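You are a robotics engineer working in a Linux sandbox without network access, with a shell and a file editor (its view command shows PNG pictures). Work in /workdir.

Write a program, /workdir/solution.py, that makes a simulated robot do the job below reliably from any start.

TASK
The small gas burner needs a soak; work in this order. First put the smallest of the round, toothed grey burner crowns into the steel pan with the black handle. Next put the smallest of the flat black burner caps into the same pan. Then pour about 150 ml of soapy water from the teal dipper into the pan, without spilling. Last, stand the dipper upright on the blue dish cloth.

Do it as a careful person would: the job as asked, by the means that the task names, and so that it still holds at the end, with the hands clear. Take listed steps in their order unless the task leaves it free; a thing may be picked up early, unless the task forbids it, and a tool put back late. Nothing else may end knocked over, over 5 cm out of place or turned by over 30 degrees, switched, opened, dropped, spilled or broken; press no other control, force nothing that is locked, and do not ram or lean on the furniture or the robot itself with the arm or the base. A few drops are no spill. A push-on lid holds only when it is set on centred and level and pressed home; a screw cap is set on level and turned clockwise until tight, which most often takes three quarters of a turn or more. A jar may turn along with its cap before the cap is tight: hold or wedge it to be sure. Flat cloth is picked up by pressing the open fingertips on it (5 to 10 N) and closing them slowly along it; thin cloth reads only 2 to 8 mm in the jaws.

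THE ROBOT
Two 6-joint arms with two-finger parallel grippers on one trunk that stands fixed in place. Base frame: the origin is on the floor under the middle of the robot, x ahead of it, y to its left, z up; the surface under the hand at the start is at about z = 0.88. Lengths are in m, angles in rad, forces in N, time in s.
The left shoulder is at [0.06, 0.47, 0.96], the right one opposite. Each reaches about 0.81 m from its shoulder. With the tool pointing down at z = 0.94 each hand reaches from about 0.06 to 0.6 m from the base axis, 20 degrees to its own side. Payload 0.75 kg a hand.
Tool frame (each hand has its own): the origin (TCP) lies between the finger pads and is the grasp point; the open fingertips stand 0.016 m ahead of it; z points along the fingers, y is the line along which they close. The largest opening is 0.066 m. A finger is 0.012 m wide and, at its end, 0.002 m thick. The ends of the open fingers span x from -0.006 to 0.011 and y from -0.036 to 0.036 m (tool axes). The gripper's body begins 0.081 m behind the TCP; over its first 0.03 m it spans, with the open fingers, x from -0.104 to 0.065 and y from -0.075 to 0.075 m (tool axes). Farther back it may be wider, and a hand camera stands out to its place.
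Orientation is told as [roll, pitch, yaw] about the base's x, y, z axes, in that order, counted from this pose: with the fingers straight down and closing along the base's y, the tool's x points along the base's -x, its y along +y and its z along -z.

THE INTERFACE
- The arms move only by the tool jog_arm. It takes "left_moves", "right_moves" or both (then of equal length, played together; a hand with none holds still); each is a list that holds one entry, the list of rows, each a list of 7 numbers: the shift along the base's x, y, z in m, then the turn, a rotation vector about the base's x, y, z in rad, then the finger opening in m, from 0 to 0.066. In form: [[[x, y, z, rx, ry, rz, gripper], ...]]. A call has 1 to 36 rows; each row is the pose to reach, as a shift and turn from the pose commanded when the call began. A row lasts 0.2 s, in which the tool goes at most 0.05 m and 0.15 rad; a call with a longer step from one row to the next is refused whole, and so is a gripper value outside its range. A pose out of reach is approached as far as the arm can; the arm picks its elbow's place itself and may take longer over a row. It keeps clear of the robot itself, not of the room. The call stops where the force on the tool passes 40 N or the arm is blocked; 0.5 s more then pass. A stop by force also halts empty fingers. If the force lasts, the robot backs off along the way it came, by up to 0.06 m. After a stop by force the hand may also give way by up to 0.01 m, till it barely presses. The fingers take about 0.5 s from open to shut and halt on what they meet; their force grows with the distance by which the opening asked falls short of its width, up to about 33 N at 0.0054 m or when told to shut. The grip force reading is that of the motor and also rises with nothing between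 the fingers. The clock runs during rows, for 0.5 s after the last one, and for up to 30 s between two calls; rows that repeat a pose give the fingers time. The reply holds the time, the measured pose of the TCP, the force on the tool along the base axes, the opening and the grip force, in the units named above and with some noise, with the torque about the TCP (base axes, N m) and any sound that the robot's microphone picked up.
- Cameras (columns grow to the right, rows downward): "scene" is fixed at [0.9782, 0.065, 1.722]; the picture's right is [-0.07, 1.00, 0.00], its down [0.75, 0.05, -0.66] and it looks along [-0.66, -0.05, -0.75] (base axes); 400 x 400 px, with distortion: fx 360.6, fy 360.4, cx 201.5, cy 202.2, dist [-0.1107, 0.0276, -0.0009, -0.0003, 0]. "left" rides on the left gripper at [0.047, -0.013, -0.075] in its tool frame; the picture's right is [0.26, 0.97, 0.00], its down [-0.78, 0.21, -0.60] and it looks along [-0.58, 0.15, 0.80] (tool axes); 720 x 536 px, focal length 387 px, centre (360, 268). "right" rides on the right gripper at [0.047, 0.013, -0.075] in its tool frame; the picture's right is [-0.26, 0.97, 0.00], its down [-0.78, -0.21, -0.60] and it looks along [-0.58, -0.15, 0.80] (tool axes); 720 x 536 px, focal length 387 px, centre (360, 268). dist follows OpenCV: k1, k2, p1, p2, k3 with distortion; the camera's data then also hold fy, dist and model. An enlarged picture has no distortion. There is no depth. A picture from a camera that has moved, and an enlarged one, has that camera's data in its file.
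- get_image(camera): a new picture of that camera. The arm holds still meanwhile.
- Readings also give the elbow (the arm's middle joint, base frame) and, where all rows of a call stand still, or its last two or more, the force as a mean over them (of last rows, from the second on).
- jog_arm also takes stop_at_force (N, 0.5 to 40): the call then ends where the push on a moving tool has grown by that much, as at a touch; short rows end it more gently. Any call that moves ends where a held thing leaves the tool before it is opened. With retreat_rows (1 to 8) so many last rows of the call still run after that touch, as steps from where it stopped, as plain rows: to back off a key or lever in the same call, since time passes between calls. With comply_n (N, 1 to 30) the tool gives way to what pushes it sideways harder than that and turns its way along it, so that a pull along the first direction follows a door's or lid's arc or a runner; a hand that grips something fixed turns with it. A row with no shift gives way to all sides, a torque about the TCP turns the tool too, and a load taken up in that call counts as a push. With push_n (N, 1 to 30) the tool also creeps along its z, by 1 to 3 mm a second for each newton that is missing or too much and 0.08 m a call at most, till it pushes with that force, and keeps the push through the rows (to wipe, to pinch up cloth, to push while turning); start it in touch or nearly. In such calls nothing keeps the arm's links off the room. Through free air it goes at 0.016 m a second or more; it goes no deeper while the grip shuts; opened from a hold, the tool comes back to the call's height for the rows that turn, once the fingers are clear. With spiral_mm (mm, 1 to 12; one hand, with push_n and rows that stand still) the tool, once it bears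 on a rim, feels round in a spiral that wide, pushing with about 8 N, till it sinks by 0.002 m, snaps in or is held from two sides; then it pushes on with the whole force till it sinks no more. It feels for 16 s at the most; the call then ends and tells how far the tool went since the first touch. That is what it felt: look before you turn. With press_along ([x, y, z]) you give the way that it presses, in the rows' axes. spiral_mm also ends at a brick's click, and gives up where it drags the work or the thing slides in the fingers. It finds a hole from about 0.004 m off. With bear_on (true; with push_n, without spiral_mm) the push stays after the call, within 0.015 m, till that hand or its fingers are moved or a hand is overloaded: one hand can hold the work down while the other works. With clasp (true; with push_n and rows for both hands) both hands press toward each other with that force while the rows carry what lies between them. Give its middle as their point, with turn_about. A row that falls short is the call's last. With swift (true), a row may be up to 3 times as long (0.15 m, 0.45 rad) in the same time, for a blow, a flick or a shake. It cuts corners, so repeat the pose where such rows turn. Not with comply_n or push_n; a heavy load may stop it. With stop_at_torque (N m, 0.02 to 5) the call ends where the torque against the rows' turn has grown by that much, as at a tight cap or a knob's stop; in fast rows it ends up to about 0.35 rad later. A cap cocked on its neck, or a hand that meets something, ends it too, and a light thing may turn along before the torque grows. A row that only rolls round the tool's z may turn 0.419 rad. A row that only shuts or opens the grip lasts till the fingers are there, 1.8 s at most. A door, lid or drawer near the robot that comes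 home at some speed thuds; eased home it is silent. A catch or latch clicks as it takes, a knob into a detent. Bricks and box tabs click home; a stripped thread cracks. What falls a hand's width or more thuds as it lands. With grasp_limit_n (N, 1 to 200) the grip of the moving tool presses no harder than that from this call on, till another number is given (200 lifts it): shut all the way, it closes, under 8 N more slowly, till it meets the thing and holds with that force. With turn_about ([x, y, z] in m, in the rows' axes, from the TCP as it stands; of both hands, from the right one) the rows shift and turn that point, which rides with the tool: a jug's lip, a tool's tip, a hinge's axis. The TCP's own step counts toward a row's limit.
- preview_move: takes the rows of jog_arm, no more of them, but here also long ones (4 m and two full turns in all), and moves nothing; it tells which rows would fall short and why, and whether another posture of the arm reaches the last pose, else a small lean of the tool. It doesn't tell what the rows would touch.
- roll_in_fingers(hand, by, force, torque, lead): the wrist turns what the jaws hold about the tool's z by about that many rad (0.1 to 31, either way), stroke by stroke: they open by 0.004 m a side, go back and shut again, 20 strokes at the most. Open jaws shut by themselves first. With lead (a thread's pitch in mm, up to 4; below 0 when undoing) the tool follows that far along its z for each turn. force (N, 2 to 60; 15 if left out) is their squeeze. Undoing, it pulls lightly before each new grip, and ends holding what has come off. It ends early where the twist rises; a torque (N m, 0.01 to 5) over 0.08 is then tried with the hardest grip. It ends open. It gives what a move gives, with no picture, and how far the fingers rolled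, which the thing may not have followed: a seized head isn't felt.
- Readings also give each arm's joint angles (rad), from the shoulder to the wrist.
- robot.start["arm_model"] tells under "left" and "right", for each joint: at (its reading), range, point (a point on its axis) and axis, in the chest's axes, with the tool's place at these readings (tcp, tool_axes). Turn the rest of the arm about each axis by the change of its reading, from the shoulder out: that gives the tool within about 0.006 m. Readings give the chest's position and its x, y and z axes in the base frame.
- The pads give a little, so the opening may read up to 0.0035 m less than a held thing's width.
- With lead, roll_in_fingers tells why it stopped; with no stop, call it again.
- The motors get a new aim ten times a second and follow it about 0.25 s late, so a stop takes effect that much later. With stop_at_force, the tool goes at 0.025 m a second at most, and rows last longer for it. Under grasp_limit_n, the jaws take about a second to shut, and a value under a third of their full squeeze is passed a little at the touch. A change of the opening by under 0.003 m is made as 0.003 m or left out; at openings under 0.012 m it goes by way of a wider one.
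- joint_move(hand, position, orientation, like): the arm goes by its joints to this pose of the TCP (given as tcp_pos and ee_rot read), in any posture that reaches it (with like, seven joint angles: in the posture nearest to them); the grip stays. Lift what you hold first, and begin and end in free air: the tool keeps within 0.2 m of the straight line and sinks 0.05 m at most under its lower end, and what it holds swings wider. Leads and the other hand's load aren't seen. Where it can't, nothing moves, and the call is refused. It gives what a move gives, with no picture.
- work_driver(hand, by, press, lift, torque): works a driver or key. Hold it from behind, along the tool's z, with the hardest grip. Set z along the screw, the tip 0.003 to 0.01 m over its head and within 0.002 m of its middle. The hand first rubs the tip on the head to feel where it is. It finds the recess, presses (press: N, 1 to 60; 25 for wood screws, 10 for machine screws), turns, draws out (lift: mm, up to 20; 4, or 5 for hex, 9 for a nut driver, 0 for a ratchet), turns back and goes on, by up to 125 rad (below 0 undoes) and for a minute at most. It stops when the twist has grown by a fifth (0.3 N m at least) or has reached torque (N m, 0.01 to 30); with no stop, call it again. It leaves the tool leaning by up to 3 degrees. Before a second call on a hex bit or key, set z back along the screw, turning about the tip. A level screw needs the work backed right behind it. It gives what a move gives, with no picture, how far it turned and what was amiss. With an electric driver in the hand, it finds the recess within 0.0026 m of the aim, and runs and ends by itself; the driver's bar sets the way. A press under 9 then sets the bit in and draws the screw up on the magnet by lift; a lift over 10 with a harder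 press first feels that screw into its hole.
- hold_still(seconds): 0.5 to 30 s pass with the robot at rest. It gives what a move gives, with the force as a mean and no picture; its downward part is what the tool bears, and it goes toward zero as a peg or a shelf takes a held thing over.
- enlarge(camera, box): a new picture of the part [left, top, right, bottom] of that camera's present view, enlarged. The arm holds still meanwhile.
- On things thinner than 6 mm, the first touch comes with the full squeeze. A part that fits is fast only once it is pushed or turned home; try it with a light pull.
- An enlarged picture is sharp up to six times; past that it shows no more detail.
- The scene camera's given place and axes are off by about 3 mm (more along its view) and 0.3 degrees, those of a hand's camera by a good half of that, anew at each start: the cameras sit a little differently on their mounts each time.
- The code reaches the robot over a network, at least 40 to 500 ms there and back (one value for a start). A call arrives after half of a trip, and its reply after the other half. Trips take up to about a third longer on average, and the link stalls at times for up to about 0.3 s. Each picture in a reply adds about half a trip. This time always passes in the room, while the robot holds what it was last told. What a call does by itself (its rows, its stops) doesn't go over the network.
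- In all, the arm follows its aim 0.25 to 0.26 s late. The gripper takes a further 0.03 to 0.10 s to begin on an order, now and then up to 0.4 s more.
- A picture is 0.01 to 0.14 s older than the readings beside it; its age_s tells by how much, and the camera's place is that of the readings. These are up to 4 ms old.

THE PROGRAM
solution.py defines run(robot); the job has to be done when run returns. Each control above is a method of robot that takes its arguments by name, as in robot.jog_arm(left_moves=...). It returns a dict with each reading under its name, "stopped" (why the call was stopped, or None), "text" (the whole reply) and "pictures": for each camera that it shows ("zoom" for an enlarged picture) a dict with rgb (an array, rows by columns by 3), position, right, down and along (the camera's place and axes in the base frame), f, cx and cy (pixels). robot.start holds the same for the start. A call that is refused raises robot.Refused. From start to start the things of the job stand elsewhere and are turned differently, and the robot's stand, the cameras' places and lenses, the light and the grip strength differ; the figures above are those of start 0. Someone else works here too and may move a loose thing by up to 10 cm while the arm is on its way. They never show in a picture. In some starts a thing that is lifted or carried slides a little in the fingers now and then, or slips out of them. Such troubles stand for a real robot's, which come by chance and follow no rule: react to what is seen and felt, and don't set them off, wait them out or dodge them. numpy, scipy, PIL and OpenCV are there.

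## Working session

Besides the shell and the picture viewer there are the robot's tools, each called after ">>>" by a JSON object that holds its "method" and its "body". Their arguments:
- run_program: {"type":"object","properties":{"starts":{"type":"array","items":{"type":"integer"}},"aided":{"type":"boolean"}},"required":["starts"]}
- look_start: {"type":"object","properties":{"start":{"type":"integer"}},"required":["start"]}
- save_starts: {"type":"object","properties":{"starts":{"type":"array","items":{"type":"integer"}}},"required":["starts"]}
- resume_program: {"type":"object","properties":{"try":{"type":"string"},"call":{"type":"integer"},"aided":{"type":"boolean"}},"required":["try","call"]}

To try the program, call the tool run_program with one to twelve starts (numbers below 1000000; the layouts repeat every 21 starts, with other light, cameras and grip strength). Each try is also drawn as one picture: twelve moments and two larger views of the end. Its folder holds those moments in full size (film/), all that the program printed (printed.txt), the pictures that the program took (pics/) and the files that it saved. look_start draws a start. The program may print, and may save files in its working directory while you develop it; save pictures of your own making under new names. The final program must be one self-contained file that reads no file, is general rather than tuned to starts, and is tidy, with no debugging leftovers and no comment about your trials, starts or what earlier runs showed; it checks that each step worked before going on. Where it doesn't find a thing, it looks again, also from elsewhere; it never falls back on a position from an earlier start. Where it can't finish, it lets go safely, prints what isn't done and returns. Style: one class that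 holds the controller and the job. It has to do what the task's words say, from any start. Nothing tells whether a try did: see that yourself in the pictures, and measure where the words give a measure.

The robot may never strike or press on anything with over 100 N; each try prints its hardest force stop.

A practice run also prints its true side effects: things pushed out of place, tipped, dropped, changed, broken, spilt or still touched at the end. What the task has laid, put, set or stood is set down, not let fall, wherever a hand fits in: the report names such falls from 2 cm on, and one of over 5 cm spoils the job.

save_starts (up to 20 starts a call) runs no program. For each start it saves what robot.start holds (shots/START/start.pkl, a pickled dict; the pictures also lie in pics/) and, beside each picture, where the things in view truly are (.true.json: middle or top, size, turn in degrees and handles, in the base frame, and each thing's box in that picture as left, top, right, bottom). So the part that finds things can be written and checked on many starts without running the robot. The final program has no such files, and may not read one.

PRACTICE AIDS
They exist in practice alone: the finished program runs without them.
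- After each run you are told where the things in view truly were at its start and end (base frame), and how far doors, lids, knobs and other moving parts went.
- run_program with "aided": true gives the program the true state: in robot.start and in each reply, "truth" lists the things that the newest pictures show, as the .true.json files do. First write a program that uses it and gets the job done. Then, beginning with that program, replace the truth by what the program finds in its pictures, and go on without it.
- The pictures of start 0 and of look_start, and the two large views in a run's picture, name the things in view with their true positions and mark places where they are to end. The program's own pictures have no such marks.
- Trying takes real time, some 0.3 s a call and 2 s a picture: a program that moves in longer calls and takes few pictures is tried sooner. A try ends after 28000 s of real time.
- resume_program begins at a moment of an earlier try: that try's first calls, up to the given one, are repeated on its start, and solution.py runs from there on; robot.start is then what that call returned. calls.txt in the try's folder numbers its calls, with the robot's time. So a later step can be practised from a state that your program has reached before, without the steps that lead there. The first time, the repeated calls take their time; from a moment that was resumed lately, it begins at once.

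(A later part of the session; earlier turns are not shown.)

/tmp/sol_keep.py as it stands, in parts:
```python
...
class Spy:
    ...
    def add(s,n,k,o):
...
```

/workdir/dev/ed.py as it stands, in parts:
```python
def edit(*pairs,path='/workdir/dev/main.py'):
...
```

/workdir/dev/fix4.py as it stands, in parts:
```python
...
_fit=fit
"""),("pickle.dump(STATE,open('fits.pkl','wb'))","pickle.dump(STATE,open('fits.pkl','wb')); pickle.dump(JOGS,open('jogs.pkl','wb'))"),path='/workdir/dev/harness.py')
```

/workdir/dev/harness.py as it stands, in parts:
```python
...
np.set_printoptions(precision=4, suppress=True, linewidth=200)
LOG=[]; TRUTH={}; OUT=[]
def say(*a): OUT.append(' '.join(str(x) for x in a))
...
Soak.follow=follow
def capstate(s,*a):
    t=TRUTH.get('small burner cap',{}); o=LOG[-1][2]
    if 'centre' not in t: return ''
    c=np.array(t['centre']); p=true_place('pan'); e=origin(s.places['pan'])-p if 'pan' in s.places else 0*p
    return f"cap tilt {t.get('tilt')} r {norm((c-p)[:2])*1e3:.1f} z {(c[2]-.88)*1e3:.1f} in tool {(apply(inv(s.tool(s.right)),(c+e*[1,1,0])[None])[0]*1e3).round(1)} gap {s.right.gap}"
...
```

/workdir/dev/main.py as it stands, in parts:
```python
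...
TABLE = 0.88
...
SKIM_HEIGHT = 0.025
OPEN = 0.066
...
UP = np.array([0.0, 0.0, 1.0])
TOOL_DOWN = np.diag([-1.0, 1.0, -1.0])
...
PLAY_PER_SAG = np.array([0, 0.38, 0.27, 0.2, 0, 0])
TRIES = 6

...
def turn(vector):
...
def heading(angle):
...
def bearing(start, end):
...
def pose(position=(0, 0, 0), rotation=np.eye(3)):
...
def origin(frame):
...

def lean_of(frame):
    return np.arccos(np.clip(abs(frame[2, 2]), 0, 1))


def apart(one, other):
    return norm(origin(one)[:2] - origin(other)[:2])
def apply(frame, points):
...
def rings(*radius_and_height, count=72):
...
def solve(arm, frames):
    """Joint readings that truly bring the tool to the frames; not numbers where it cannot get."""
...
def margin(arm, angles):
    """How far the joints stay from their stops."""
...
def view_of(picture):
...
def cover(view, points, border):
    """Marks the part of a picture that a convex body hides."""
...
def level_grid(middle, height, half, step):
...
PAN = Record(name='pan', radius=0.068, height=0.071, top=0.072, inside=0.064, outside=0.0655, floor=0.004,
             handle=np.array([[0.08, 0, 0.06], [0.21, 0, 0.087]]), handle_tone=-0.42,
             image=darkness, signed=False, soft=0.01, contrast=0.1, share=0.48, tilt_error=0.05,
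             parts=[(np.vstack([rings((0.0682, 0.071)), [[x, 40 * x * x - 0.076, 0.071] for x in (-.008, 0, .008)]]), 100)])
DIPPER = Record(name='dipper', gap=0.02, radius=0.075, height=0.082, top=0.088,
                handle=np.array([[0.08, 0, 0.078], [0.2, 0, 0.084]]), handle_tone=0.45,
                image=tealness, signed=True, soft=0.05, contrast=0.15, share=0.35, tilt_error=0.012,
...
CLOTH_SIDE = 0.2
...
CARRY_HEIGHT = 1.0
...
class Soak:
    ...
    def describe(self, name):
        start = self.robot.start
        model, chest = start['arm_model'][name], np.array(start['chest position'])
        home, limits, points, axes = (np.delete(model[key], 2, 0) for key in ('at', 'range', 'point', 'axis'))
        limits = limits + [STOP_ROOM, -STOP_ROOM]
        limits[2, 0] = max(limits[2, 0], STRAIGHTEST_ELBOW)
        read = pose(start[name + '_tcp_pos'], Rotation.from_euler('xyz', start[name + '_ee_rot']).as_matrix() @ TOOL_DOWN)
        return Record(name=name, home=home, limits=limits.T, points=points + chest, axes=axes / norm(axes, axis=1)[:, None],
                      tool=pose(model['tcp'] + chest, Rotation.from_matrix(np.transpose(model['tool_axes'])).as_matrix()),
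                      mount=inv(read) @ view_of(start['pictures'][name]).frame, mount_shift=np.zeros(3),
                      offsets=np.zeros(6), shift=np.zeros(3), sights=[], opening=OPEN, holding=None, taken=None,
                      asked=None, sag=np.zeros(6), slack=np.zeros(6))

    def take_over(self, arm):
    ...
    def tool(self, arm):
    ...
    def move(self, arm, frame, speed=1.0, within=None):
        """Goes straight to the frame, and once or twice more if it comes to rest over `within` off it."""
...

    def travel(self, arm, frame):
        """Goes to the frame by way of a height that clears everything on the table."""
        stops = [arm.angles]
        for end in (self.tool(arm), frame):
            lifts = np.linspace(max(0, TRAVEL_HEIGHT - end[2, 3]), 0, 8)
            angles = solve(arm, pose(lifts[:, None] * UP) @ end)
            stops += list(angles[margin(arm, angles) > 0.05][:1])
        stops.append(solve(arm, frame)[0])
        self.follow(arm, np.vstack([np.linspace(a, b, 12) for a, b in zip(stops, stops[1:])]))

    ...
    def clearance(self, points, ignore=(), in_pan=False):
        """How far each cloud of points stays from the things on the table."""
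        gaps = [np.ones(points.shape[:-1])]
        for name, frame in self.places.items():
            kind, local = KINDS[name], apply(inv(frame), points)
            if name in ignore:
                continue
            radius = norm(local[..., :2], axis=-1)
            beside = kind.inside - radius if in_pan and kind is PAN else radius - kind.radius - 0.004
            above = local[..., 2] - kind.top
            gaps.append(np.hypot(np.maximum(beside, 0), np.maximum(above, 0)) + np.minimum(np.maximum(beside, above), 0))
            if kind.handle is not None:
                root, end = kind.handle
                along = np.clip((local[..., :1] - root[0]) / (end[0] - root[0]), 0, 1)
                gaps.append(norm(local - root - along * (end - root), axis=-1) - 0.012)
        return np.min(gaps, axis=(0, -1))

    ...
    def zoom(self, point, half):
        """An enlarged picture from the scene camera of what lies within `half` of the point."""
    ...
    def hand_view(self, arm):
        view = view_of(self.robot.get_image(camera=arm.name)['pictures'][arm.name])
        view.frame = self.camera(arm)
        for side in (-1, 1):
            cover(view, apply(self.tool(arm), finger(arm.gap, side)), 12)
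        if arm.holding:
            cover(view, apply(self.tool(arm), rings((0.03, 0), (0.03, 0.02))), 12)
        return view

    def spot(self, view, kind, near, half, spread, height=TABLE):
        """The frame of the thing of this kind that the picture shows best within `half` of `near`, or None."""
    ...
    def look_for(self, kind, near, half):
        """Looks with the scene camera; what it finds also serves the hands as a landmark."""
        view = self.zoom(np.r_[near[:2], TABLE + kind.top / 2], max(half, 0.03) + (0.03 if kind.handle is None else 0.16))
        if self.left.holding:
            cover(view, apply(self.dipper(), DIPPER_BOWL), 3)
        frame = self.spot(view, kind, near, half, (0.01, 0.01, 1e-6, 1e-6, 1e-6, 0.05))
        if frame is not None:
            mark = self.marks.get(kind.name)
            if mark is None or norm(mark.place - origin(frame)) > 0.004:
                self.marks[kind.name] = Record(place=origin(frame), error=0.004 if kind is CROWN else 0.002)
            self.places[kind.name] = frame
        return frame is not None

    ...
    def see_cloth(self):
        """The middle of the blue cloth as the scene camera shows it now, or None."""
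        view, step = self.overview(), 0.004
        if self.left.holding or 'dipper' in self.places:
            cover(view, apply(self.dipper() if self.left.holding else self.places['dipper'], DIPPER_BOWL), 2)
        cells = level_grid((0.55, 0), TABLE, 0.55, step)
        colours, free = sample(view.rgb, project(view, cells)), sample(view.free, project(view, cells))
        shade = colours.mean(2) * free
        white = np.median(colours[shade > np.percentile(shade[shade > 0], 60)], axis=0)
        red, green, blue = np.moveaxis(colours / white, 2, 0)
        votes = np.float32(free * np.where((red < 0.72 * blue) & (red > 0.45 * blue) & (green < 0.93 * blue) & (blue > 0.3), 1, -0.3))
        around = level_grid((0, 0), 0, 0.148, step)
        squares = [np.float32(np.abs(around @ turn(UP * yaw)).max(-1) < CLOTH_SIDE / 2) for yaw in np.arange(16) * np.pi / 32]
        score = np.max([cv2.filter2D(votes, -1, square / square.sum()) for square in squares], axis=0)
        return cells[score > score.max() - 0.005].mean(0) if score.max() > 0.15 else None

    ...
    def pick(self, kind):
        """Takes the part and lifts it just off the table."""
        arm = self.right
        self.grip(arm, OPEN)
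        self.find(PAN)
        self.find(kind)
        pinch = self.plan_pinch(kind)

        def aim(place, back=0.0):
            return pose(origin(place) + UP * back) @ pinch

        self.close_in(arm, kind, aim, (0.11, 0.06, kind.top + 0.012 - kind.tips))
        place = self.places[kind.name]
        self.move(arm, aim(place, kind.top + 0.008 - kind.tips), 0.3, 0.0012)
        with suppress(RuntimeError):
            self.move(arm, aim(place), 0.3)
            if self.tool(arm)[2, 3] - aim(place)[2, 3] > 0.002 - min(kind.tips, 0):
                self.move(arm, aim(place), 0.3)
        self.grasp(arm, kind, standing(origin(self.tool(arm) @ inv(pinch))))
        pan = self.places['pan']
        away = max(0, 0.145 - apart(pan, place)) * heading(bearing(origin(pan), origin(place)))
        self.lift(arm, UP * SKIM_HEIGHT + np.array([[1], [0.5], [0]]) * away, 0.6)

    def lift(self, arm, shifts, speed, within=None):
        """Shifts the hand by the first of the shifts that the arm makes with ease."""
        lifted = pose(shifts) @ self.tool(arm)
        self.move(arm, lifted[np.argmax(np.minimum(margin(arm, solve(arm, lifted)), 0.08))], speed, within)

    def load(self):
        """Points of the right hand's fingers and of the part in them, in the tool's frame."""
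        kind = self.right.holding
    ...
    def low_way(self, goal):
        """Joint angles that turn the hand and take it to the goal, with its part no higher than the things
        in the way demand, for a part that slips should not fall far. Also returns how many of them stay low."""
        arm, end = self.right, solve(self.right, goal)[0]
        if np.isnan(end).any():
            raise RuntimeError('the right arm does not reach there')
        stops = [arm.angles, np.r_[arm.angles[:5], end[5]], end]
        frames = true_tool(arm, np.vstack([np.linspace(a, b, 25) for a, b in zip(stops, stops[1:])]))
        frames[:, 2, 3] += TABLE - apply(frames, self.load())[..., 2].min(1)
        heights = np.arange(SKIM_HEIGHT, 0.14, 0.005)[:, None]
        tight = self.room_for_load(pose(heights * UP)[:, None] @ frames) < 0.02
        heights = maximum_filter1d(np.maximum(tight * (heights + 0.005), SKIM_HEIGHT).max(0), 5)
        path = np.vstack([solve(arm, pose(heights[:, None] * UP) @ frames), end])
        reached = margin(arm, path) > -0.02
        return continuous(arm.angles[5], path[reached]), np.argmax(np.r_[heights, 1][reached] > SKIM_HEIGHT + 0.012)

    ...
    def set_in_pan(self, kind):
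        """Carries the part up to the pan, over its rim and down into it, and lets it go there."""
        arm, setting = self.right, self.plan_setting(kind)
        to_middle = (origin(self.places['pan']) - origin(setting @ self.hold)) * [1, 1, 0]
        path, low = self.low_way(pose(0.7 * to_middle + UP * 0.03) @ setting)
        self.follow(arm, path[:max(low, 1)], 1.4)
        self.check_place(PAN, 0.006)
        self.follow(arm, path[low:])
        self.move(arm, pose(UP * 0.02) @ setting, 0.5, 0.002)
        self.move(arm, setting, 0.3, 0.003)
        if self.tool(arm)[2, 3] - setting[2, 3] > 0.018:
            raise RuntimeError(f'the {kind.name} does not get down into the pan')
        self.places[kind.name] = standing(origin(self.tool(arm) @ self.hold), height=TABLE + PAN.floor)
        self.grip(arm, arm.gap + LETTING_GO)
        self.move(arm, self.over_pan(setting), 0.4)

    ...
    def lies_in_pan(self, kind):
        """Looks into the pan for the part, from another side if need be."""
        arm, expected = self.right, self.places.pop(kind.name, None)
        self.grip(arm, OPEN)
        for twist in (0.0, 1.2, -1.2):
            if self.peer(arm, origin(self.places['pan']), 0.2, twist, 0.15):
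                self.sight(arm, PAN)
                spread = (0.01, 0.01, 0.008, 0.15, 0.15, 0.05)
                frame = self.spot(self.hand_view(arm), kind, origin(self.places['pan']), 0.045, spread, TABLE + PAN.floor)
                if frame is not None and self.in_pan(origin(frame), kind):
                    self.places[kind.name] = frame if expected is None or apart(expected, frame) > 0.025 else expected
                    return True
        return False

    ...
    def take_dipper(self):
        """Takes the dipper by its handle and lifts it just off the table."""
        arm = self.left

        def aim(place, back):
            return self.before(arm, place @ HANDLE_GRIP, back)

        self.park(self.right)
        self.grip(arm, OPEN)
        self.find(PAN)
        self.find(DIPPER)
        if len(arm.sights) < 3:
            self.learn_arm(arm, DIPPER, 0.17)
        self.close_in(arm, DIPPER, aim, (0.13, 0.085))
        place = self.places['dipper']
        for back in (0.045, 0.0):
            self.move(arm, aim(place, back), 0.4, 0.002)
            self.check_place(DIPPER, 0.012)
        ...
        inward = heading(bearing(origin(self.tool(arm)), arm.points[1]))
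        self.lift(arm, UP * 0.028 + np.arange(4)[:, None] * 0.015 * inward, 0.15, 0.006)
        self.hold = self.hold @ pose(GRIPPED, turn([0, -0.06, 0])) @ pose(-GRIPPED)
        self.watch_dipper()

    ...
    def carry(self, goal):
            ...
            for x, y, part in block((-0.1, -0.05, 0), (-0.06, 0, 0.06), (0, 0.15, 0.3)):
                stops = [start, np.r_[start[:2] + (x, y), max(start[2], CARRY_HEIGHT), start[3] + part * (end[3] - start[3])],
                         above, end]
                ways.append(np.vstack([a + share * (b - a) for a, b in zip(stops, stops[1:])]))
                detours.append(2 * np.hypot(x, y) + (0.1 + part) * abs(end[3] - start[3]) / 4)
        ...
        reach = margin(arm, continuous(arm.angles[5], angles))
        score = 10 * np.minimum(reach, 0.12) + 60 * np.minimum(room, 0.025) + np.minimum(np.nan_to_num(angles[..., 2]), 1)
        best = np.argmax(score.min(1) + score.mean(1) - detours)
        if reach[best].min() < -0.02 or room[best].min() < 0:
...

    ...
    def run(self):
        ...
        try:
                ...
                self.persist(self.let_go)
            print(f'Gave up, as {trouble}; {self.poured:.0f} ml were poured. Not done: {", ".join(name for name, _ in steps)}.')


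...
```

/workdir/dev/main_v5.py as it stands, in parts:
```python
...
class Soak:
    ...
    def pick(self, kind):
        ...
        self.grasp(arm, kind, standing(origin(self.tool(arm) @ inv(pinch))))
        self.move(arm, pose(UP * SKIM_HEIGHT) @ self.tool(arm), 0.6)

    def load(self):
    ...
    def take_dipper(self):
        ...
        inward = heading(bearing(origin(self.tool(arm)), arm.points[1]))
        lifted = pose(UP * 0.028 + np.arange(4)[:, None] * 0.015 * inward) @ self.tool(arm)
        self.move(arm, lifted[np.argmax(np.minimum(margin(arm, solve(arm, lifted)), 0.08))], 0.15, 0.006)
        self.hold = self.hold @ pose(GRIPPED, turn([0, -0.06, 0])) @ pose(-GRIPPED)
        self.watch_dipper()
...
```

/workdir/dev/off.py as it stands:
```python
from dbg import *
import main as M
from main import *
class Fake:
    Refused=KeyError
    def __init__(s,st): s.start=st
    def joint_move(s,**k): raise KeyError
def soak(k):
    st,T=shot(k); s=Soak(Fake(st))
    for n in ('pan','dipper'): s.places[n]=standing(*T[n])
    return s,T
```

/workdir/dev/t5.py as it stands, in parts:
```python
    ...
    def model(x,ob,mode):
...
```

```bash
cd /workdir/dev; cat t42.py; cat t34.py; cat tr.sh; cat ed.py; python t34.py 026 | head -70
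```

```text
from off import *
import sys,glob
s,_=soak(0)
for d in sorted(glob.glob('/workdir/runs/024*')):
    J=pickle.load(open(d+'/jogs.pkl','rb'))
    for j in J:
        if j[1]=='right' and j[2]:
            z=chain(s.right,j[6])[0][:,2,3]-.88
            if z.max()>.075: print(d[-7:],j[0],j[2],' '.join(f'{x*1e3:.0f}' for x in z))
from off import *
import sys,glob,os
np.set_printoptions(precision=1,suppress=True,linewidth=200)
def readpose(o,a): return pose(o[a+'_tcp_pos'],Rotation.from_euler('xyz',o[a+'_ee_rot']).as_matrix()@TOOL_DOWN)
for d in sorted(sum([glob.glob(f'/workdir/runs/{p}*') for p in sys.argv[1:]],[])):
    if not os.path.exists(d+'/log.pkl'): continue
    L=pickle.load(open(d+'/log.pkl','rb')); out=[]; cur=None
    for n,(name,k,o) in enumerate(L):
        if name!='jog_arm' or 'right_moves' not in k: continue
        held=o['right_grip_force']>10 and o['right_finger_gap']>.03; F=readpose(o,'right')
        if held:
            nm='cap' if o['right_finger_gap']>.05 else 'crown'
            t=[x for x in o.get('truth',[]) if x['name']=='small burner '+nm]
            if cur is None: cur=[nm]
            if t: cur.append(round(apply(inv(F),np.array([t[0]['centre']]))[0,2]*1e3))
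        elif cur:
            lost=k['right_moves'][0][-1][6]<.01
            out.append(f"{cur[0]} {' '.join(map(str,cur[1:]))}"+(f' LOST(z{(F[2,3]-.88)*1e3:.0f})' if lost else '')); cur=None
    if out: print(d[-11:],' | '.join(out))
#!/bin/bash
# tr.sh run-dir [pattern]
grep -v -e ' fit ' -e 'stops so far: [0-9]*, the hardest at [0-9]* N.\]$' $1/trace.txt | sed 's/  */ /g' | grep -E "${2:-.}" | cut -c1-${3:-200}
def edit(*pairs,path='/workdir/dev/main.py'):
    s=open(path).read()
    for a,b in pairs:
        assert s.count(a)==1,(s.count(a),a)
        s=s.replace(a,b)
    open(path,'w').write(s)
def swap(start,end,new,path='/workdir/dev/main.py'):
    s=open(path).read(); assert s.count(start)==1,(s.count(start),start)
    a=s.index(start); b=s.index(end,a+1)
    open(path,'w').write(s[:a]+new+s[b:])
026_start55 crown 10 10 10 10 10 10 9 | cap 15 16 15 LOST(z54) | cap 15 15 18 18 LOST(z113) | cap 13 12 12 15 17 16 16 16
026_start58 crown 10 10 10 9 9 9 9 9 9 | cap 16 16 17 16 15 15 15 16
026_start59 crown 8 8 8 8 8 8 10 10 10 | cap 15 15 15 14 11 11 12 12 11 12
026_start60 crown 8 7 6 5 2 3 2 | cap 14 13 13 13 13 12 13
026_start61 crown 14 14 14 12 11 12 | cap 19 19 20 19 13 14 14
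026_start62 crown 10 10 10 11 15 15 15 | cap 23 22 23 22 19 19 19
026_start63 crown 13 12 12 12 12 12 12 12 12 | cap 18 18 18 17 LOST(z90)
026_start64 crown 6 6 5 4 4 5 4 5 4 | cap 10 9 10 10 12 12 12 12
026_start65 crown 7 7 6 5 5 4 5 | cap 14 13 14 13 LOST(z117) | cap 11 11 11 11 11 | cap 12 11 11 11 11 11 10 11
026_start66 crown 8 9 8 8 8 7 | cap 14 15 15 14 14 13 13 13
026_start67 crown 12 11 12 13 12 17 17 17 17 | cap 13 13 15 LOST(z49) | cap 15 LOST(z40) | cap 14 14 16 17 LOST(z117) | cap 15 15 LOST(z106) | cap 15 15 14 14 14 14
026_start68 crown 3 3 1 1 3 3 3 3 | cap 14 14 LOST(z52) | cap 14 14 15 15 15 15 15 16 16
```

```bash
cd /workdir/dev; cp main.py main_regrip.py; cp main_v5.py main.py; cat > fix15.py <<'E'
from ed import *
edit(("TRIES = 6","TRIES = 10"),
("""        self.move(arm, pose(UP * SKIM_HEIGHT) @ self.tool(arm), 0.6)
""","""        pan = self.places['pan']
        away = max(0, 0.145 - apart(pan, place)) * heading(bearing(origin(pan), origin(place)))
        self.lift(arm, UP * SKIM_HEIGHT + np.array([[1], [0.5], [0]]) * away, 0.6)
"""),
("""    def travel(self, arm, frame):
""","""    def lift(self, arm, shifts, speed, within=None):
        \"\"\"Shifts the hand by the first of the shifts that the arm makes with ease.\"\"\"
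        lifted = pose(shifts) @ self.tool(arm)
        self.move(arm, lifted[np.argmax(np.minimum(margin(arm, solve(arm, lifted)), 0.08))], speed, within)

    def travel(self, arm, frame):
"""),
("""        lifted = pose(UP * 0.028 + np.arange(4)[:, None] * 0.015 * inward) @ self.tool(arm)
        self.move(arm, lifted[np.argmax(np.minimum(margin(arm, solve(arm, lifted)), 0.08))], 0.15, 0.006)
""","""        self.lift(arm, UP * 0.028 + np.arange(4)[:, None] * 0.015 * inward, 0.15, 0.006)
"""))
E
python fix15.py; sed -i 's/024\*/026*/' t42.py; python t42.py; ./tr.sh ../runs/026_start63 'follow|low_way|set_in_pan|plan_setting|pick|lies_in|!!' 220
```

```text
start55 42 crown 50 56 67 81 97 111 117 116 116 113 110 96 80 68 60 57
start55 145 cap 49 57 69 85 102 106 110 114 113 112 112 107 94 82 74 71
start58 43 crown 52 60 73 89 107 113 115 114 113 109 96 79 66 57 54
start58 75 cap 64 72 85 101 114 115 113 112 112 109 99 85 76 73
start59 53 crown 73 74 76 78 81 84 86 87 87 88 89 89 90 90 91 91 91 92 92 92 92 92 92 92 92 92
start59 54 crown 92 92 92 92 92 92 92 91 90 88 85 81 77 67 57 51 50 50 49 49 49 48 48 48 48 48
start59 55 crown 48 48 48 48 48 53 59 66 73 80 87 89 89 90 91 91 91 92 92 92 92 92 92 92 92 92
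start59 56 crown 92 92 92 92 92 92 92 92 92 92 92 92 92 91 101 113 116 119 119 112 99 87 77 68 62 60
start59 85 cap 53 62 76 94 113 115 115 115 114 109 99 87 77 74
start60 41 crown 50 59 73 92 106 113 112 111 108 95 78 64 54 51
start60 70 cap 52 60 72 88 105 111 112 110 109 109 105 95 81 73 69
start61 43 crown 56 65 79 96 113 119 118 117 111 97 83 70 61 57
start61 84 cap 62 70 84 99 112 114 116 115 113 112 109 98 85 76 73
start62 41 crown 52 59 70 85 102 115 120 120 120 120 117 101 85 72 64 61
start62 69 cap 62 70 82 98 113 118 121 119 118 121 119 118 112 98 86 78 76
start62 70 cap 77 73 68 66
start63 43 crown 51 58 69 86 104 116 116 115 108 91 77 65 58 55
start64 41 crown 58 67 80 97 107 112 111 111 108 93 78 64 55 52
start64 72 cap 50 58 70 86 99 107 108 112 111 110 110 106 93 80 72 69
start65 43 crown 48 57 71 90 104 113 113 112 106 95 80 65 56 52
start65 122 cap 31 53 78 100 109
start65 124 cap 109 109 108 93 73 55 43 38
start65 167 cap 33 54 79 99 108
start65 169 cap 108 108 108 109 109 109 108 104 92 80 72 68
start66 62 crown 55 63 77 95 111 118 118 117 111 96 82 69 60 57
start66 91 cap 63 71 83 100 113 114 114 114 114 113 101 86 77 73
start67 43 crown 52 61 74 91 108 115 119 119 116 113 102 85 71 62 59
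start67 194 cap 50 72 95 105
start67 196 cap 105 105 105 105 106 106 107 107 107 103 104 104 105 105 105 110 114 113 117 116 112 101 91 82 77 75
start68 58 crown 51 59 71 86 101 108 113 112 112 107 94 78 65 57 53
start68 120 cap 54 63 77 95 113 116 115 114 110 108 98 86 76 73
 [39-39 t70] follow at [ 0.3175 -0.3164 0.9201] miss [-0.9 -1.4 -2.1] q3 1.93 gap 0.0461
 [24-39 t70 c1.3] pick(crown) -> None 
 [40-39 t70 c1.0] plan_setting(crown) -> <[0.4177 0.0003 0.9053] y68 l8.6> 
 [40-39 t70 c0.1] low_way(<[0.4177 0.0003 0.9353] y68 l8.6>) -> . low 37 of 47
 [40-41 t82] follow at [ 0.4053 -0.1683 0.9265] miss [-2.6 0.1 1.6] q3 1.33 gap 0.0461
 [43-43 t87] follow at [0.4208 0.0001 0.9367] miss [ 3.2 -0.2 1.4] q3 0.52 gap 0.0461
 [44-44 t88] follow at [0.4168 0.0008 0.9229] miss [-0.8 0.6 -2.4] q3 0.60 gap 0.0461
 [45-45 t90] follow at [0.417 0.001 0.9271] miss [-0.7 0.8 1.8] q3 0.60 gap 0.0461
 [46-46 t91] follow at [ 0.4181 -0.0001 0.9274] miss [ 0.4 -0.4 2.1] q3 0.59 gap 0.0461
 [47-47 t94] follow at [ 0.4182 -0.0001 0.9057] miss [ 0.5 -0.4 0.4] q3 0.68 gap 0.0461
 [40-49 t100 c1.5] set_in_pan(crown) -> None 
 [50-54 t115 c0.5] lies_in_pan(crown) -> True err [-4. -5.9 -1. ] yaw 0.0 true rel [5. 6. 5.] tilt 0 pan [0.417 0. 0.88 ]
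 [68-68 t139] follow at [ 0.3458 -0.1742 0.912 ] miss [-1.5 -0.4 -9.5] q3 1.55 gap 0.0526
 [55-68 t139 c1.2] pick(cap) -> None 
 [69-68 t139 c0.9] plan_setting(cap) -> <[0.4404 0.0099 0.9218] y23 l17.2> 
 [69-68 t139 c0.1] low_way(<[0.4223 0.0023 0.9518] y23 l17.2>) -> . low 29 of 51
 [69-70 t151] follow at [ 0.363 -0.1549 0.9332] miss [ 1.4 -1.6 2.3] q3 1.43 gap 0.0526
 [69-72 t155] set_in_pan(cap) !! the cap slipped out of the hand
[55-72 t155] put_in_pan(cap) !! the cap slipped out of the hand
 [75-81 t185 c1.2] lies_in_pan(cap) -> True err [ 0.8 1.5 12.3] yaw 1.8 true rel [-9. 33. 2.] tilt 24 pan [0.417 0. 0.88 ]
```

```bash
cd /workdir/dev; cat > fix16.py <<'E'
from ed import *
edit(("""        if arm.holding:
            cover(view, apply(self.tool(arm), rings((0.03, 0), (0.03, 0.02))), 12)
""",""),
("pose(0.7 * to_middle + UP * 0.03) @ setting","pose(0.7 * to_middle + UP * 0.02) @ setting"),
("self.move(arm, pose(UP * 0.02) @ setting, 0.5, 0.002)","self.move(arm, pose(UP * 0.015) @ setting, 0.5, 0.002)"),
("@ frames) < 0.02\n","@ frames) < 0.017\n"))
E
python fix16.py; awk 'length>120{print FILENAME": "FNR": "length}' main.py; python -m pyflakes main.py; python -m pycodestyle --version; python - <<'E'
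import ast,re
s=open('/workdir/dev/main.py').read(); t=ast.parse(s)
names=set()
for n in ast.walk(t):
    if isinstance(n,(ast.FunctionDef,ast.ClassDef)): names.add(n.name)
    if isinstance(n,ast.Name): names.add(n.id)
    if isinstance(n,ast.Attribute): names.add(n.attr)
    if isinstance(n,ast.keyword) and n.arg: names.add(n.arg)
print([n for n in names if len(re.findall(r'\b'+n+r'\b',s))==1])
E
```

```text
main.py: 356: 124
main.py: 434: 122
main.py: 435: 124
main.py: 436: 122
main.py: 583: 121
main.py: 642: 122
main.py: 762: 134
main.py: 764: 126
main.py: 920: 122
main.py: 1005: 126
main.py: 1013: 122
main.py: 1189: 128
['reversed', 'loss', 'log1p', 'returnPoints', 'borderType', 'array_split', 'sin', 'arcsin', 'fillConvexPoly', 'concatenate', 'from_rotvec', 'geomspace', 'broadcast_shapes', 'cos', 'int32', 'box', 'pad', 'as_rotvec', 'subtract', 'join', 'f_scale', 'asarray', 'inf', 'isfinite', 'tan', 'atleast_1d', 'remap', 'polylines', 'nanpercentile', '__init__', 'hold_still', 'BORDER_CONSTANT', 'moveaxis', 'dtype', 'orientation', 'max_nfev', 'enlarge', 'from_euler', 'pointPolygonTest', 'broadcast_arrays', 'meshgrid', 'atleast_2d', 'swapaxes', 'prepend', 'copy', 'tuple', 'getattr', 'dilate', 'exp', 'vars', 'items', 'INTER_LINEAR', 'index', 'borderMode', 'imag', 'joint_move', 'values', 'diag', 'real', 'BORDER_REPLICATE', 'lean_of']
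python3.13: No module named pyflakes
python3.13: No module named pycodestyle
```

```bash
cd /workdir/dev; cat > fix17.py <<'E'
from ed import *
edit(('''def lean_of(frame):
    return np.arccos(np.clip(abs(frame[2, 2]), 0, 1))


''',''),
("""             parts=[(np.vstack([rings((0.0682, 0.071)), [[x, 40 * x * x - 0.076, 0.071] for x in (-.008, 0, .008)]]), 100)])
""","""             parts=[(np.vstack([rings((0.0682, 0.071)),
                                [[x, 40 * x * x - 0.076, 0.071] for x in (-0.008, 0, 0.008)]]), 100)])
"""),
("""        read = pose(start[name + '_tcp_pos'], Rotation.from_euler('xyz', start[name + '_ee_rot']).as_matrix() @ TOOL_DOWN)
        return Record(name=name, home=home, limits=limits.T, points=points + chest, axes=axes / norm(axes, axis=1)[:, None],
                      tool=pose(model['tcp'] + chest, Rotation.from_matrix(np.transpose(model['tool_axes'])).as_matrix()),
                      mount=inv(read) @ view_of(start['pictures'][name]).frame, mount_shift=np.zeros(3),
                      offsets=np.zeros(6), shift=np.zeros(3), sights=[], opening=OPEN, holding=None, taken=None,
                      asked=None, sag=np.zeros(6), slack=np.zeros(6))
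""","""        tool = pose(model['tcp'] + chest, Rotation.from_matrix(np.transpose(model['tool_axes'])).as_matrix())
        rotation = Rotation.from_euler('xyz', start[name + '_ee_rot']).as_matrix() @ TOOL_DOWN
        mount = inv(pose(start[name + '_tcp_pos'], rotation)) @ view_of(start['pictures'][name]).frame
        return Record(name=name, home=home, limits=limits.T, points=points + chest,
                      axes=axes / norm(axes, axis=1)[:, None], tool=tool, mount=mount,
                      offsets=np.zeros(6), shift=np.zeros(3), mount_shift=np.zeros(3), sights=[],
                      asked=None, sag=np.zeros(6), slack=np.zeros(6), opening=OPEN, holding=None, taken=None)
"""),
("""            gaps.append(np.hypot(np.maximum(beside, 0), np.maximum(above, 0)) + np.minimum(np.maximum(beside, above), 0))
""","""            inside = np.minimum(np.maximum(beside, above), 0)
            gaps.append(np.hypot(np.maximum(beside, 0), np.maximum(above, 0)) + inside)
"""),
("""        view = self.zoom(np.r_[near[:2], TABLE + kind.top / 2], max(half, 0.03) + (0.03 if kind.handle is None else 0.16))
""","""        size = 0.03 if kind.handle is None else 0.16
        view = self.zoom(np.r_[near[:2], TABLE + kind.top / 2], max(half, 0.03) + size)
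"""),
("""        votes = np.float32(free * np.where((red < 0.72 * blue) & (red > 0.45 * blue) & (green < 0.93 * blue) & (blue > 0.3), 1, -0.3))
        around = level_grid((0, 0), 0, 0.148, step)
        squares = [np.float32(np.abs(around @ turn(UP * yaw)).max(-1) < CLOTH_SIDE / 2) for yaw in np.arange(16) * np.pi / 32]
""","""        bluish = (red < 0.72 * blue) & (red > 0.45 * blue) & (green < 0.93 * blue) & (blue > 0.3)
        votes = np.float32(free * np.where(bluish, 1, -0.3))
        around, yaws = level_grid((0, 0), 0, 0.148, step), np.arange(16) * np.pi / 32
        squares = [np.float32(np.abs(around @ turn(UP * yaw)).max(-1) < CLOTH_SIDE / 2) for yaw in yaws]
"""),
("""                spread = (0.01, 0.01, 0.008, 0.15, 0.15, 0.05)
                frame = self.spot(self.hand_view(arm), kind, origin(self.places['pan']), 0.045, spread, TABLE + PAN.floor)
""","""                pan, spread = origin(self.places['pan']), (0.01, 0.01, 0.008, 0.15, 0.15, 0.05)
                frame = self.spot(self.hand_view(arm), kind, pan, 0.045, spread, TABLE + PAN.floor)
"""),
("""                stops = [start, np.r_[start[:2] + (x, y), max(start[2], CARRY_HEIGHT), start[3] + part * (end[3] - start[3])],
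                         above, end]
""","""                risen = np.r_[start[:2] + (x, y), max(start[2], CARRY_HEIGHT), start[3] + part * (end[3] - start[3])]
                stops = [start, risen, above, end]
"""),
("""        score = 10 * np.minimum(reach, 0.12) + 60 * np.minimum(room, 0.025) + np.minimum(np.nan_to_num(angles[..., 2]), 1)
""","""        bend = np.nan_to_num(angles[..., 2])
        score = 10 * np.minimum(reach, 0.12) + 60 * np.minimum(room, 0.025) + np.minimum(bend, 1)
"""),
("""            print(f'Gave up, as {trouble}; {self.poured:.0f} ml were poured. Not done: {", ".join(name for name, _ in steps)}.')
""","""            left_over = ', '.join(name for name, _ in steps)
            print(f'Gave up, as {trouble}; {self.poured:.0f} ml were poured. Not done: {left_over}.')
"""))
E
python fix17.py; awk 'length>120{print FILENAME": "FNR": "length}' main.py
python - <<'E'
s=open('/workdir/dev/harness.py').read()
s=s[:s.index('def capstate')]
s=s.replace("LOG=[]; TRUTH={}; OUT=[]","def lean_of(frame): return np.arccos(np.clip(abs(frame[2, 2]), 0, 1))\nLOG=[]; TRUTH={}; OUT=[]")
open('/workdir/dev/harness.py','w').write(s)
E
cp main.py main_v6.py; cat main.py harness.py > ../solution.py; python -c "import ast;ast.parse(open('/workdir/solution.py').read())"; cat off.py
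```

```text
from dbg import *
import main as M
from main import *
class Fake:
    Refused=KeyError
    def __init__(s,st): s.start=st
    def joint_move(s,**k): raise KeyError
def soak(k):
    st,T=shot(k); s=Soak(Fake(st))
    for n in ('pan','dipper'): s.places[n]=standing(*T[n])
    return s,T
```

>>> {"method": "run_program", "body": {"starts": [100,101,102,103,104,105,106,107,108,109,110,111]}}

```text
start 100: the program ran to its end; ended at 362 s after 161 calls; force stops 0; side effects: none; picture: runs/029_start100/film.png
truly, at the start (base frame, m): small burner crown middle [0.453, -0.209, 0.89], turned -130.0 degrees; milk pan middle [0.362, 0.016, 0.929], turned 170.0 degrees; small burner cap middle [0.369, -0.238, 0.882], turned -103.0 degrees; water dipper middle [0.352, 0.355, 0.925], turned 74.0 degrees; dish cloth middle [0.628, 0.163, 0.881], its own corners [[0.521, 0.259, 0.881], [0.529, 0.063, 0.881], [0.728, 0.07, 0.881], [0.72, 0.267, 0.881]], 100% lying open
truly, at the end (base frame, m): small burner crown middle [0.436, 0.004, 0.897], turned 115.0 degrees; milk pan middle [0.36, 0.016, 0.929], turned 170.0 degrees; water dipper middle [0.575, 0.202, 0.926], turned 151.0 degrees; dish cloth middle [0.628, 0.163, 0.881], its own corners [[0.521, 0.259, 0.881], [0.529, 0.063, 0.881], [0.728, 0.07, 0.881], [0.72, 0.267, 0.881]], 100% lying open; wok burner ring middle [0.615, -0.478, 0.883], turned -90.0 degrees
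truly, parts that move: top drawer slides from 0 (shut) to 475 (open) mm: 0 at the start, 0 to 0 on the way, 0 at the end
Done; about 147 ml were poured.

start 101: the program ran to its end; ended at 415 s after 179 calls; force stops 0; side effects: spilled 27 ml or g; something was spilt; picture: runs/029_start101/film.png
truly, at the start (base frame, m): small burner crown middle [0.388, -0.215, 0.89], turned -24.0 degrees; milk pan middle [0.515, -0.064, 0.929], turned 0.0 degrees; small burner cap middle [0.373, -0.299, 0.882], turned -135.0 degrees; water dipper middle [0.365, 0.203, 0.925], turned -68.0 degrees; dish cloth middle [0.628, 0.113, 0.881], its own corners [[0.521, 0.209, 0.881], [0.529, 0.013, 0.881], [0.728, 0.02, 0.881], [0.72, 0.217, 0.881]], 100% lying open; washing up bowl middle [0.685, 0.505, 0.955], turned 0.0 degrees
truly, at the end (base frame, m): small burner crown middle [0.449, -0.06, 0.897], turned -67.0 degrees; milk pan middle [0.516, -0.064, 0.929], turned 2.0 degrees; small burner cap middle [0.472, -0.046, 0.898], turned 52.0 degrees; water dipper middle [0.576, 0.153, 0.926], turned 149.0 degrees; dish cloth middle [0.628, 0.113, 0.881], its own corners [[0.522, 0.21, 0.881], [0.529, 0.013, 0.881], [0.728, 0.02, 0.881], [0.72, 0.217, 0.881]], 100% lying open; wok burner ring middle [0.615, -0.528, 0.883], turned -90.0 degrees; washing up bowl middle [0.685, 0.505, 0.955], turned 0.0 degrees
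truly, parts that move: top drawer slides from 0 (shut) to 475 (open) mm: 0 at the start, 0 to 0 on the way, 0 at the end
Trying again: the dipper slipped out of the hand.
Done; about 148 ml were poured.

start 102: the program ran to its end; ended at 331 s after 168 calls; force stops 0; side effects: none; picture: runs/029_start102/film.png
truly, at the start (base frame, m): small burner crown middle [0.363, -0.237, 0.89], turned 178.0 degrees; milk pan middle [0.515, -0.014, 0.929], turned 0.0 degrees; small burner cap middle [0.439, -0.207, 0.882], turned 169.0 degrees; water dipper middle [0.335, 0.309, 0.925], turned 54.0 degrees; dish cloth middle [0.628, 0.163, 0.881], its own corners [[0.521, 0.259, 0.881], [0.529, 0.063, 0.881], [0.728, 0.07, 0.881], [0.72, 0.267, 0.881]], 100% lying open
truly, at the end (base frame, m): small burner crown middle [0.449, -0.01, 0.897], turned 15.0 degrees; milk pan middle [0.518, -0.015, 0.929], turned -3.0 degrees; small burner cap middle [0.462, 0.022, 0.896], turned 159.0 degrees; water dipper middle [0.579, 0.202, 0.926], turned 150.0 degrees; dish cloth middle [0.628, 0.163, 0.881], its own corners [[0.522, 0.259, 0.881], [0.529, 0.063, 0.881], [0.728, 0.069, 0.881], [0.72, 0.266, 0.881]], 100% lying open; wok burner ring middle [0.615, -0.478, 0.883], turned -90.0 degrees
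truly, parts that move: top drawer slides from 0 (shut) to 475 (open) mm: 0 at the start, 0 to 0 on the way, 0 at the end
Trying again: the cap is not where it was.
Done; about 152 ml were poured.

start 103: the program ran to its end; ended at 381 s after 164 calls; force stops 0; side effects: none; picture: runs/029_start103/film.png
truly, at the start (base frame, m): small burner crown middle [0.375, -0.166, 0.89], turned -5.0 degrees; milk pan middle [0.515, -0.014, 0.929], turned 0.0 degrees; small burner cap middle [0.491, -0.159, 0.882], turned 55.0 degrees; water dipper middle [0.341, 0.243, 0.925], turned -105.0 degrees; dish cloth middle [0.628, 0.163, 0.881], its own corners [[0.521, 0.259, 0.881], [0.529, 0.063, 0.881], [0.728, 0.07, 0.881], [0.72, 0.267, 0.881]], 100% lying open
truly, at the end (base frame, m): small burner crown middle [0.441, -0.008, 0.897], turned -86.0 degrees; milk pan middle [0.515, -0.014, 0.929], turned 0.0 degrees; small burner cap middle [0.468, 0.01, 0.897], turned -18.0 degrees; water dipper middle [0.577, 0.199, 0.926], turned 151.0 degrees; dish cloth middle [0.628, 0.162, 0.881], its own corners [[0.523, 0.258, 0.881], [0.529, 0.062, 0.881], [0.728, 0.068, 0.881], [0.72, 0.266, 0.881]], 100% lying open; wok burner ring middle [0.615, -0.478, 0.883], turned -90.0 degrees
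truly, parts that move: top drawer slides from 0 (shut) to 475 (open) mm: 0 at the start, 0 to 0 on the way, 0 at the end; cleaning cupboard door turns from 0 (shut) to 108 (open) degrees: 0 at the start, 0 to 0 on the way, 0 at the end
Trying again: the cap is not where it was.
Done; about 150 ml were poured.

start 104: the program ran to its end; ended at 343 s after 152 calls; force stops 0; side effects: none; picture: runs/029_start104/film.png
truly, at the start (base frame, m): small burner crown middle [0.426, -0.32, 0.89], turned 122.0 degrees; milk pan middle [0.482, -0.081, 0.929], turned 3.0 degrees; small burner cap middle [0.403, -0.22, 0.882], turned -134.0 degrees; water dipper middle [0.427, 0.167, 0.925], turned -93.0 degrees; dish cloth middle [0.628, 0.113, 0.881], its own corners [[0.521, 0.209, 0.881], [0.529, 0.013, 0.881], [0.728, 0.02, 0.881], [0.72, 0.217, 0.881]], 100% lying open; washing up bowl middle [0.685, 0.505, 0.955], turned 0.0 degrees
truly, at the end (base frame, m): small burner crown middle [0.41, -0.08, 0.897], turned -40.0 degrees; milk pan middle [0.482, -0.081, 0.929], turned 3.0 degrees; small burner cap middle [0.436, -0.063, 0.897], turned 137.0 degrees; water dipper middle [0.577, 0.152, 0.926], turned 149.0 degrees; dish cloth middle [0.628, 0.113, 0.881], its own corners [[0.522, 0.21, 0.881], [0.529, 0.013, 0.881], [0.728, 0.02, 0.881], [0.72, 0.217, 0.881]], 100% lying open; wok burner ring middle [0.615, -0.528, 0.883], turned -90.0 degrees
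Done; about 159 ml were poured.

start 105: the program ran to its end; ended at 376 s after 169 calls; force stops 0; side effects: none; picture: runs/029_start105/film.png
truly, at the start (base frame, m): small burner crown middle [0.314, -0.317, 0.89], turned 63.0 degrees; milk pan middle [0.342, -0.009, 0.929], turned -171.0 degrees; small burner cap middle [0.344, -0.175, 0.882], turned -70.0 degrees; water dipper middle [0.38, 0.265, 0.925], turned 96.0 degrees; dish cloth middle [0.628, 0.113, 0.881], its own corners [[0.521, 0.209, 0.881], [0.529, 0.013, 0.881], [0.728, 0.02, 0.881], [0.72, 0.217, 0.881]], 100% lying open
truly, at the end (base frame, m): small burner crown middle [0.415, -0.007, 0.897], turned -74.0 degrees; milk pan middle [0.342, -0.01, 0.929], turned -172.0 degrees; water dipper middle [0.576, 0.151, 0.926], turned 152.0 degrees; dish cloth middle [0.628, 0.113, 0.881], its own corners [[0.521, 0.209, 0.881], [0.529, 0.012, 0.881], [0.728, 0.02, 0.881], [0.72, 0.217, 0.881]], 100% lying open; wok burner ring middle [0.615, -0.528, 0.883], turned -90.0 degrees
truly, parts that move: top drawer slides from 0 (shut) to 475 (open) mm: 0 at the start, 0 to 0 on the way, 0 at the end
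Trying again: the crown is not where it was.
Done; about 146 ml were poured.

start 106: the program ran to its end; ended at 442 s after 223 calls; force stops 0; side effects: none; picture: runs/029_start106/film.png
truly, at the start (base frame, m): small burner crown middle [0.343, -0.26, 0.89], turned -119.0 degrees; milk pan middle [0.515, -0.064, 0.929], turned 0.0 degrees; small burner cap middle [0.465, -0.196, 0.882], turned 151.0 degrees; water dipper middle [0.33, 0.219, 0.925], turned -104.0 degrees; dish cloth middle [0.628, 0.113, 0.881], its own corners [[0.521, 0.209, 0.881], [0.529, 0.013, 0.881], [0.728, 0.02, 0.881], [0.72, 0.217, 0.881]], 100% lying open; washing up bowl middle [0.685, 0.505, 0.955], turned 0.0 degrees; top drawer middle [0.467, 0.375, 0.756], slid to 0.0 (shut 0.0, open 0.475)
truly, at the end (base frame, m): small burner crown middle [0.45, -0.063, 0.897], turned 94.0 degrees; milk pan middle [0.517, -0.064, 0.929], turned -1.0 degrees; water dipper middle [0.573, 0.152, 0.926], turned 150.0 degrees; dish cloth middle [0.628, 0.113, 0.881], its own corners [[0.521, 0.209, 0.881], [0.529, 0.013, 0.881], [0.728, 0.02, 0.881], [0.72, 0.217, 0.881]], 100% lying open; top drawer middle [0.467, 0.375, 0.756], slid to 0.0 (shut 0.0, open 0.475); wok burner ring middle [0.615, -0.528, 0.883], turned -90.0 degrees
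truly, parts that move: top drawer slides from 0 (shut) to 475 (open) mm: 0 at the start, 0 to 0 on the way, 0 at the end; cleaning cupboard door turns from 0 (shut) to 108 (open) degrees: 0 at the start, 0 to 0 on the way, 0 at the end; second drawer slides from 0 (shut) to 475 (open) mm: 0 at the start, 0 to 0 on the way, 0 at the end
Trying again: the cloth is not where it was.
Done; about 146 ml were poured.

start 107: the program ran to its end; ended at 341 s after 172 calls; force stops 0; side effects: none; picture: runs/029_start107/film.png
truly, at the start (base frame, m): small burner crown middle [0.28, -0.223, 0.89], turned -93.0 degrees; milk pan middle [0.515, -0.064, 0.929], turned 0.0 degrees; small burner cap middle [0.443, -0.236, 0.882], turned 179.0 degrees; water dipper middle [0.322, 0.261, 0.925], turned 97.0 degrees; dish cloth middle [0.628, 0.113, 0.881], its own corners [[0.521, 0.209, 0.881], [0.529, 0.013, 0.881], [0.728, 0.02, 0.881], [0.72, 0.217, 0.881]], 100% lying open; washing up bowl middle [0.685, 0.505, 0.955], turned 0.0 degrees
truly, at the end (base frame, m): small burner crown middle [0.439, -0.061, 0.897], turned 9.0 degrees; milk pan middle [0.515, -0.064, 0.929], turned 0.0 degrees; water dipper middle [0.576, 0.152, 0.926], turned 149.0 degrees; dish cloth middle [0.628, 0.113, 0.881], its own corners [[0.522, 0.209, 0.881], [0.529, 0.013, 0.881], [0.728, 0.02, 0.881], [0.72, 0.217, 0.881]], 100% lying open; wok burner ring middle [0.615, -0.528, 0.883], turned -90.0 degrees
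truly, parts that move: top drawer slides from 0 (shut) to 475 (open) mm: 0 at the start, 0 to 0 on the way, 0 at the end
Trying again: the cap is not where it was.
Done; about 144 ml were poured.

start 108: the program ran to its end; ended at 364 s after 167 calls; force stops 0; side effects: none; picture: runs/029_start108/film.png
truly, at the start (base frame, m): small burner crown middle [0.26, -0.129, 0.89], turned -133.0 degrees; milk pan middle [0.515, -0.063, 0.929], turned 0.0 degrees; small burner cap middle [0.392, -0.267, 0.882], turned -164.0 degrees; water dipper middle [0.322, 0.182, 0.925], turned -98.0 degrees; dish cloth middle [0.628, 0.113, 0.881], its own corners [[0.521, 0.21, 0.881], [0.529, 0.013, 0.881], [0.728, 0.02, 0.881], [0.72, 0.217, 0.881]], 100% lying open; washing up bowl middle [0.685, 0.505, 0.955], turned 0.0 degrees
truly, at the end (base frame, m): small burner crown middle [0.439, -0.063, 0.897], turned 4.0 degrees; milk pan middle [0.515, -0.063, 0.929], turned 0.0 degrees; small burner cap middle [0.439, -0.025, 0.895], turned 98.0 degrees; water dipper middle [0.579, 0.151, 0.926], turned 149.0 degrees; dish cloth middle [0.629, 0.112, 0.881], its own corners [[0.523, 0.209, 0.881], [0.53, 0.012, 0.881], [0.729, 0.019, 0.881], [0.721, 0.216, 0.881]], 100% lying open; wok burner ring middle [0.615, -0.528, 0.883], turned -90.0 degrees
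truly, parts that move: top drawer slides from 0 (shut) to 475 (open) mm: 0 at the start, 0 to 0 on the way, 0 at the end
Done; about 144 ml were poured.

start 109: the program ran to its end; ended at 614 s after 278 calls; force stops 0; side effects: none; picture: runs/029_start109/film.png
truly, at the start (base frame, m): small burner crown middle [0.473, -0.207, 0.89], turned -62.0 degrees; milk pan middle [0.353, -0.044, 0.929], turned -170.0 degrees; small burner cap middle [0.4, -0.295, 0.882], turned 19.0 degrees; water dipper middle [0.362, 0.16, 0.925], turned -177.0 degrees; dish cloth middle [0.628, 0.113, 0.881], its own corners [[0.521, 0.21, 0.881], [0.529, 0.013, 0.881], [0.728, 0.02, 0.881], [0.72, 0.217, 0.881]], 100% lying open; washing up bowl middle [0.685, 0.505, 0.955], turned 0.0 degrees; top drawer middle [0.467, 0.375, 0.756], slid to 0.0 (shut 0.0, open 0.475)
truly, at the end (base frame, m): small burner crown middle [0.43, -0.031, 0.897], turned -164.0 degrees; milk pan middle [0.353, -0.044, 0.929], turned -170.0 degrees; small burner cap middle [0.438, -0.006, 0.898], turned 104.0 degrees; water dipper middle [0.362, 0.163, 0.925], turned -180.0 degrees; dish cloth middle [0.628, 0.113, 0.881], its own corners [[0.521, 0.21, 0.881], [0.529, 0.013, 0.881], [0.728, 0.02, 0.881], [0.72, 0.217, 0.881]], 100% lying open; top drawer middle [0.467, 0.375, 0.756], slid to 0.0 (shut 0.0, open 0.475); wok burner ring middle [0.615, -0.528, 0.883], turned -90.0 degrees
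truly, parts that move: top drawer slides from 0 (shut) to 475 (open) mm: 0 at the start, 0 to 0 on the way, 0 at the end; cleaning cupboard door turns from 0 (shut) to 108 (open) degrees: 0 at the start, 0 to 0 on the way, 0 at the end; second drawer slides from 0 (shut) to 475 (open) mm: 0 at the start, 0 to 0 on the way, 0 at the end
Trying again: the cap slipped out of the hand.
Trying again: the cloth is not where it was.
Trying again: the cloth is not where it was.
Trying again: the cloth is not where it was.
Trying again: the cloth is not where it was.
Trying again: the cloth is not where it was.
Trying again: the cloth is not where it was.
Trying again: the cloth is not where it was.
Trying again: the cloth is not where it was.
Trying again: the cloth is not where it was.
Gave up, as the cloth is not where it was; 149 ml were poured. Not done: stand the dipper on the cloth.

start 110: the program ran to its end; ended at 556 s after 243 calls; force stops 0; side effects: none; picture: runs/029_start110/film.png
truly, at the start (base frame, m): small burner crown middle [0.282, -0.1, 0.89], turned 178.0 degrees; milk pan middle [0.515, -0.064, 0.929], turned 0.0 degrees; small burner cap middle [0.402, -0.304, 0.882], turned -47.0 degrees; water dipper middle [0.316, 0.274, 0.925], turned 77.0 degrees; dish cloth middle [0.628, 0.113, 0.881], its own corners [[0.521, 0.209, 0.881], [0.529, 0.013, 0.881], [0.728, 0.02, 0.881], [0.72, 0.217, 0.881]], 100% lying open; washing up bowl middle [0.685, 0.505, 0.955], turned 0.0 degrees
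truly, at the end (base frame, m): small burner crown middle [0.439, -0.064, 0.897], turned -102.0 degrees; milk pan middle [0.515, -0.064, 0.929], turned 0.0 degrees; small burner cap middle [0.47, -0.042, 0.895], turned 131.0 degrees; water dipper middle [0.315, 0.275, 0.925], turned 77.0 degrees; dish cloth middle [0.628, 0.113, 0.881], its own corners [[0.521, 0.209, 0.881], [0.529, 0.013, 0.881], [0.728, 0.02, 0.881], [0.72, 0.217, 0.881]], 100% lying open; wok burner ring middle [0.615, -0.528, 0.883], turned -90.0 degrees; top drawer middle [0.467, 0.375, 0.756], slid to 0.0 (shut 0.0, open 0.475)
truly, parts that move: top drawer slides from 0 (shut) to 475 (open) mm: 0 at the start, 0 to 0 on the way, 0 at the end; cleaning cupboard door turns from 0 (shut) to 108 (open) degrees: 0 at the start, 0 to 0 on the way, 0 at the end; second drawer slides from 0 (shut) to 475 (open) mm: 0 at the start, 0 to 0 on the way, 0 at the end
Trying again: the cloth is not where it was.
Trying again: the cloth is not where it was.
Trying again: the cloth is not where it was.
Trying again: the cloth is not where it was.
Trying again: the cloth is not where it was.
Trying again: the cloth is not where it was.
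Trying again: the cloth is not where it was.
Trying again: the cloth is not where it was.
Trying again: the cloth is not where it was.
Gave up, as the cloth is not where it was; 138 ml were poured. Not done: stand the dipper on the cloth.

start 111: the program ran to its end; ended at 408 s after 185 calls; force stops 0; side effects: none; picture: runs/029_start111/film.png
truly, at the start (base frame, m): small burner crown middle [0.343, -0.082, 0.89], turned -143.0 degrees; milk pan middle [0.515, 0.037, 0.929], turned 0.0 degrees; small burner cap middle [0.479, -0.231, 0.882], turned 126.0 degrees; water dipper middle [0.347, 0.298, 0.925], turned -11.0 degrees; dish cloth middle [0.628, 0.213, 0.881], its own corners [[0.521, 0.31, 0.881], [0.529, 0.113, 0.881], [0.728, 0.12, 0.881], [0.72, 0.317, 0.881]], 100% lying open; wok burner ring middle [0.615, -0.428, 0.883], turned -90.0 degrees
truly, at the end (base frame, m): small burner crown middle [0.451, 0.067, 0.897], turned -69.0 degrees; milk pan middle [0.513, 0.035, 0.929], turned 1.0 degrees; small burner cap middle [0.435, 0.032, 0.895], turned -22.0 degrees; water dipper middle [0.578, 0.252, 0.926], turned 148.0 degrees; dish cloth middle [0.627, 0.213, 0.881], its own corners [[0.522, 0.31, 0.881], [0.528, 0.113, 0.881], [0.727, 0.119, 0.881], [0.72, 0.316, 0.881]], 100% lying open; wok burner ring middle [0.615, -0.428, 0.883], turned -90.0 degrees
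truly, parts that move: top drawer slides from 0 (shut) to 475 (open) mm: 0 at the start, 0 to 0 on the way, 0 at the end
Trying again: the cap slipped out of the hand.
Done; about 165 ml were poured.
```

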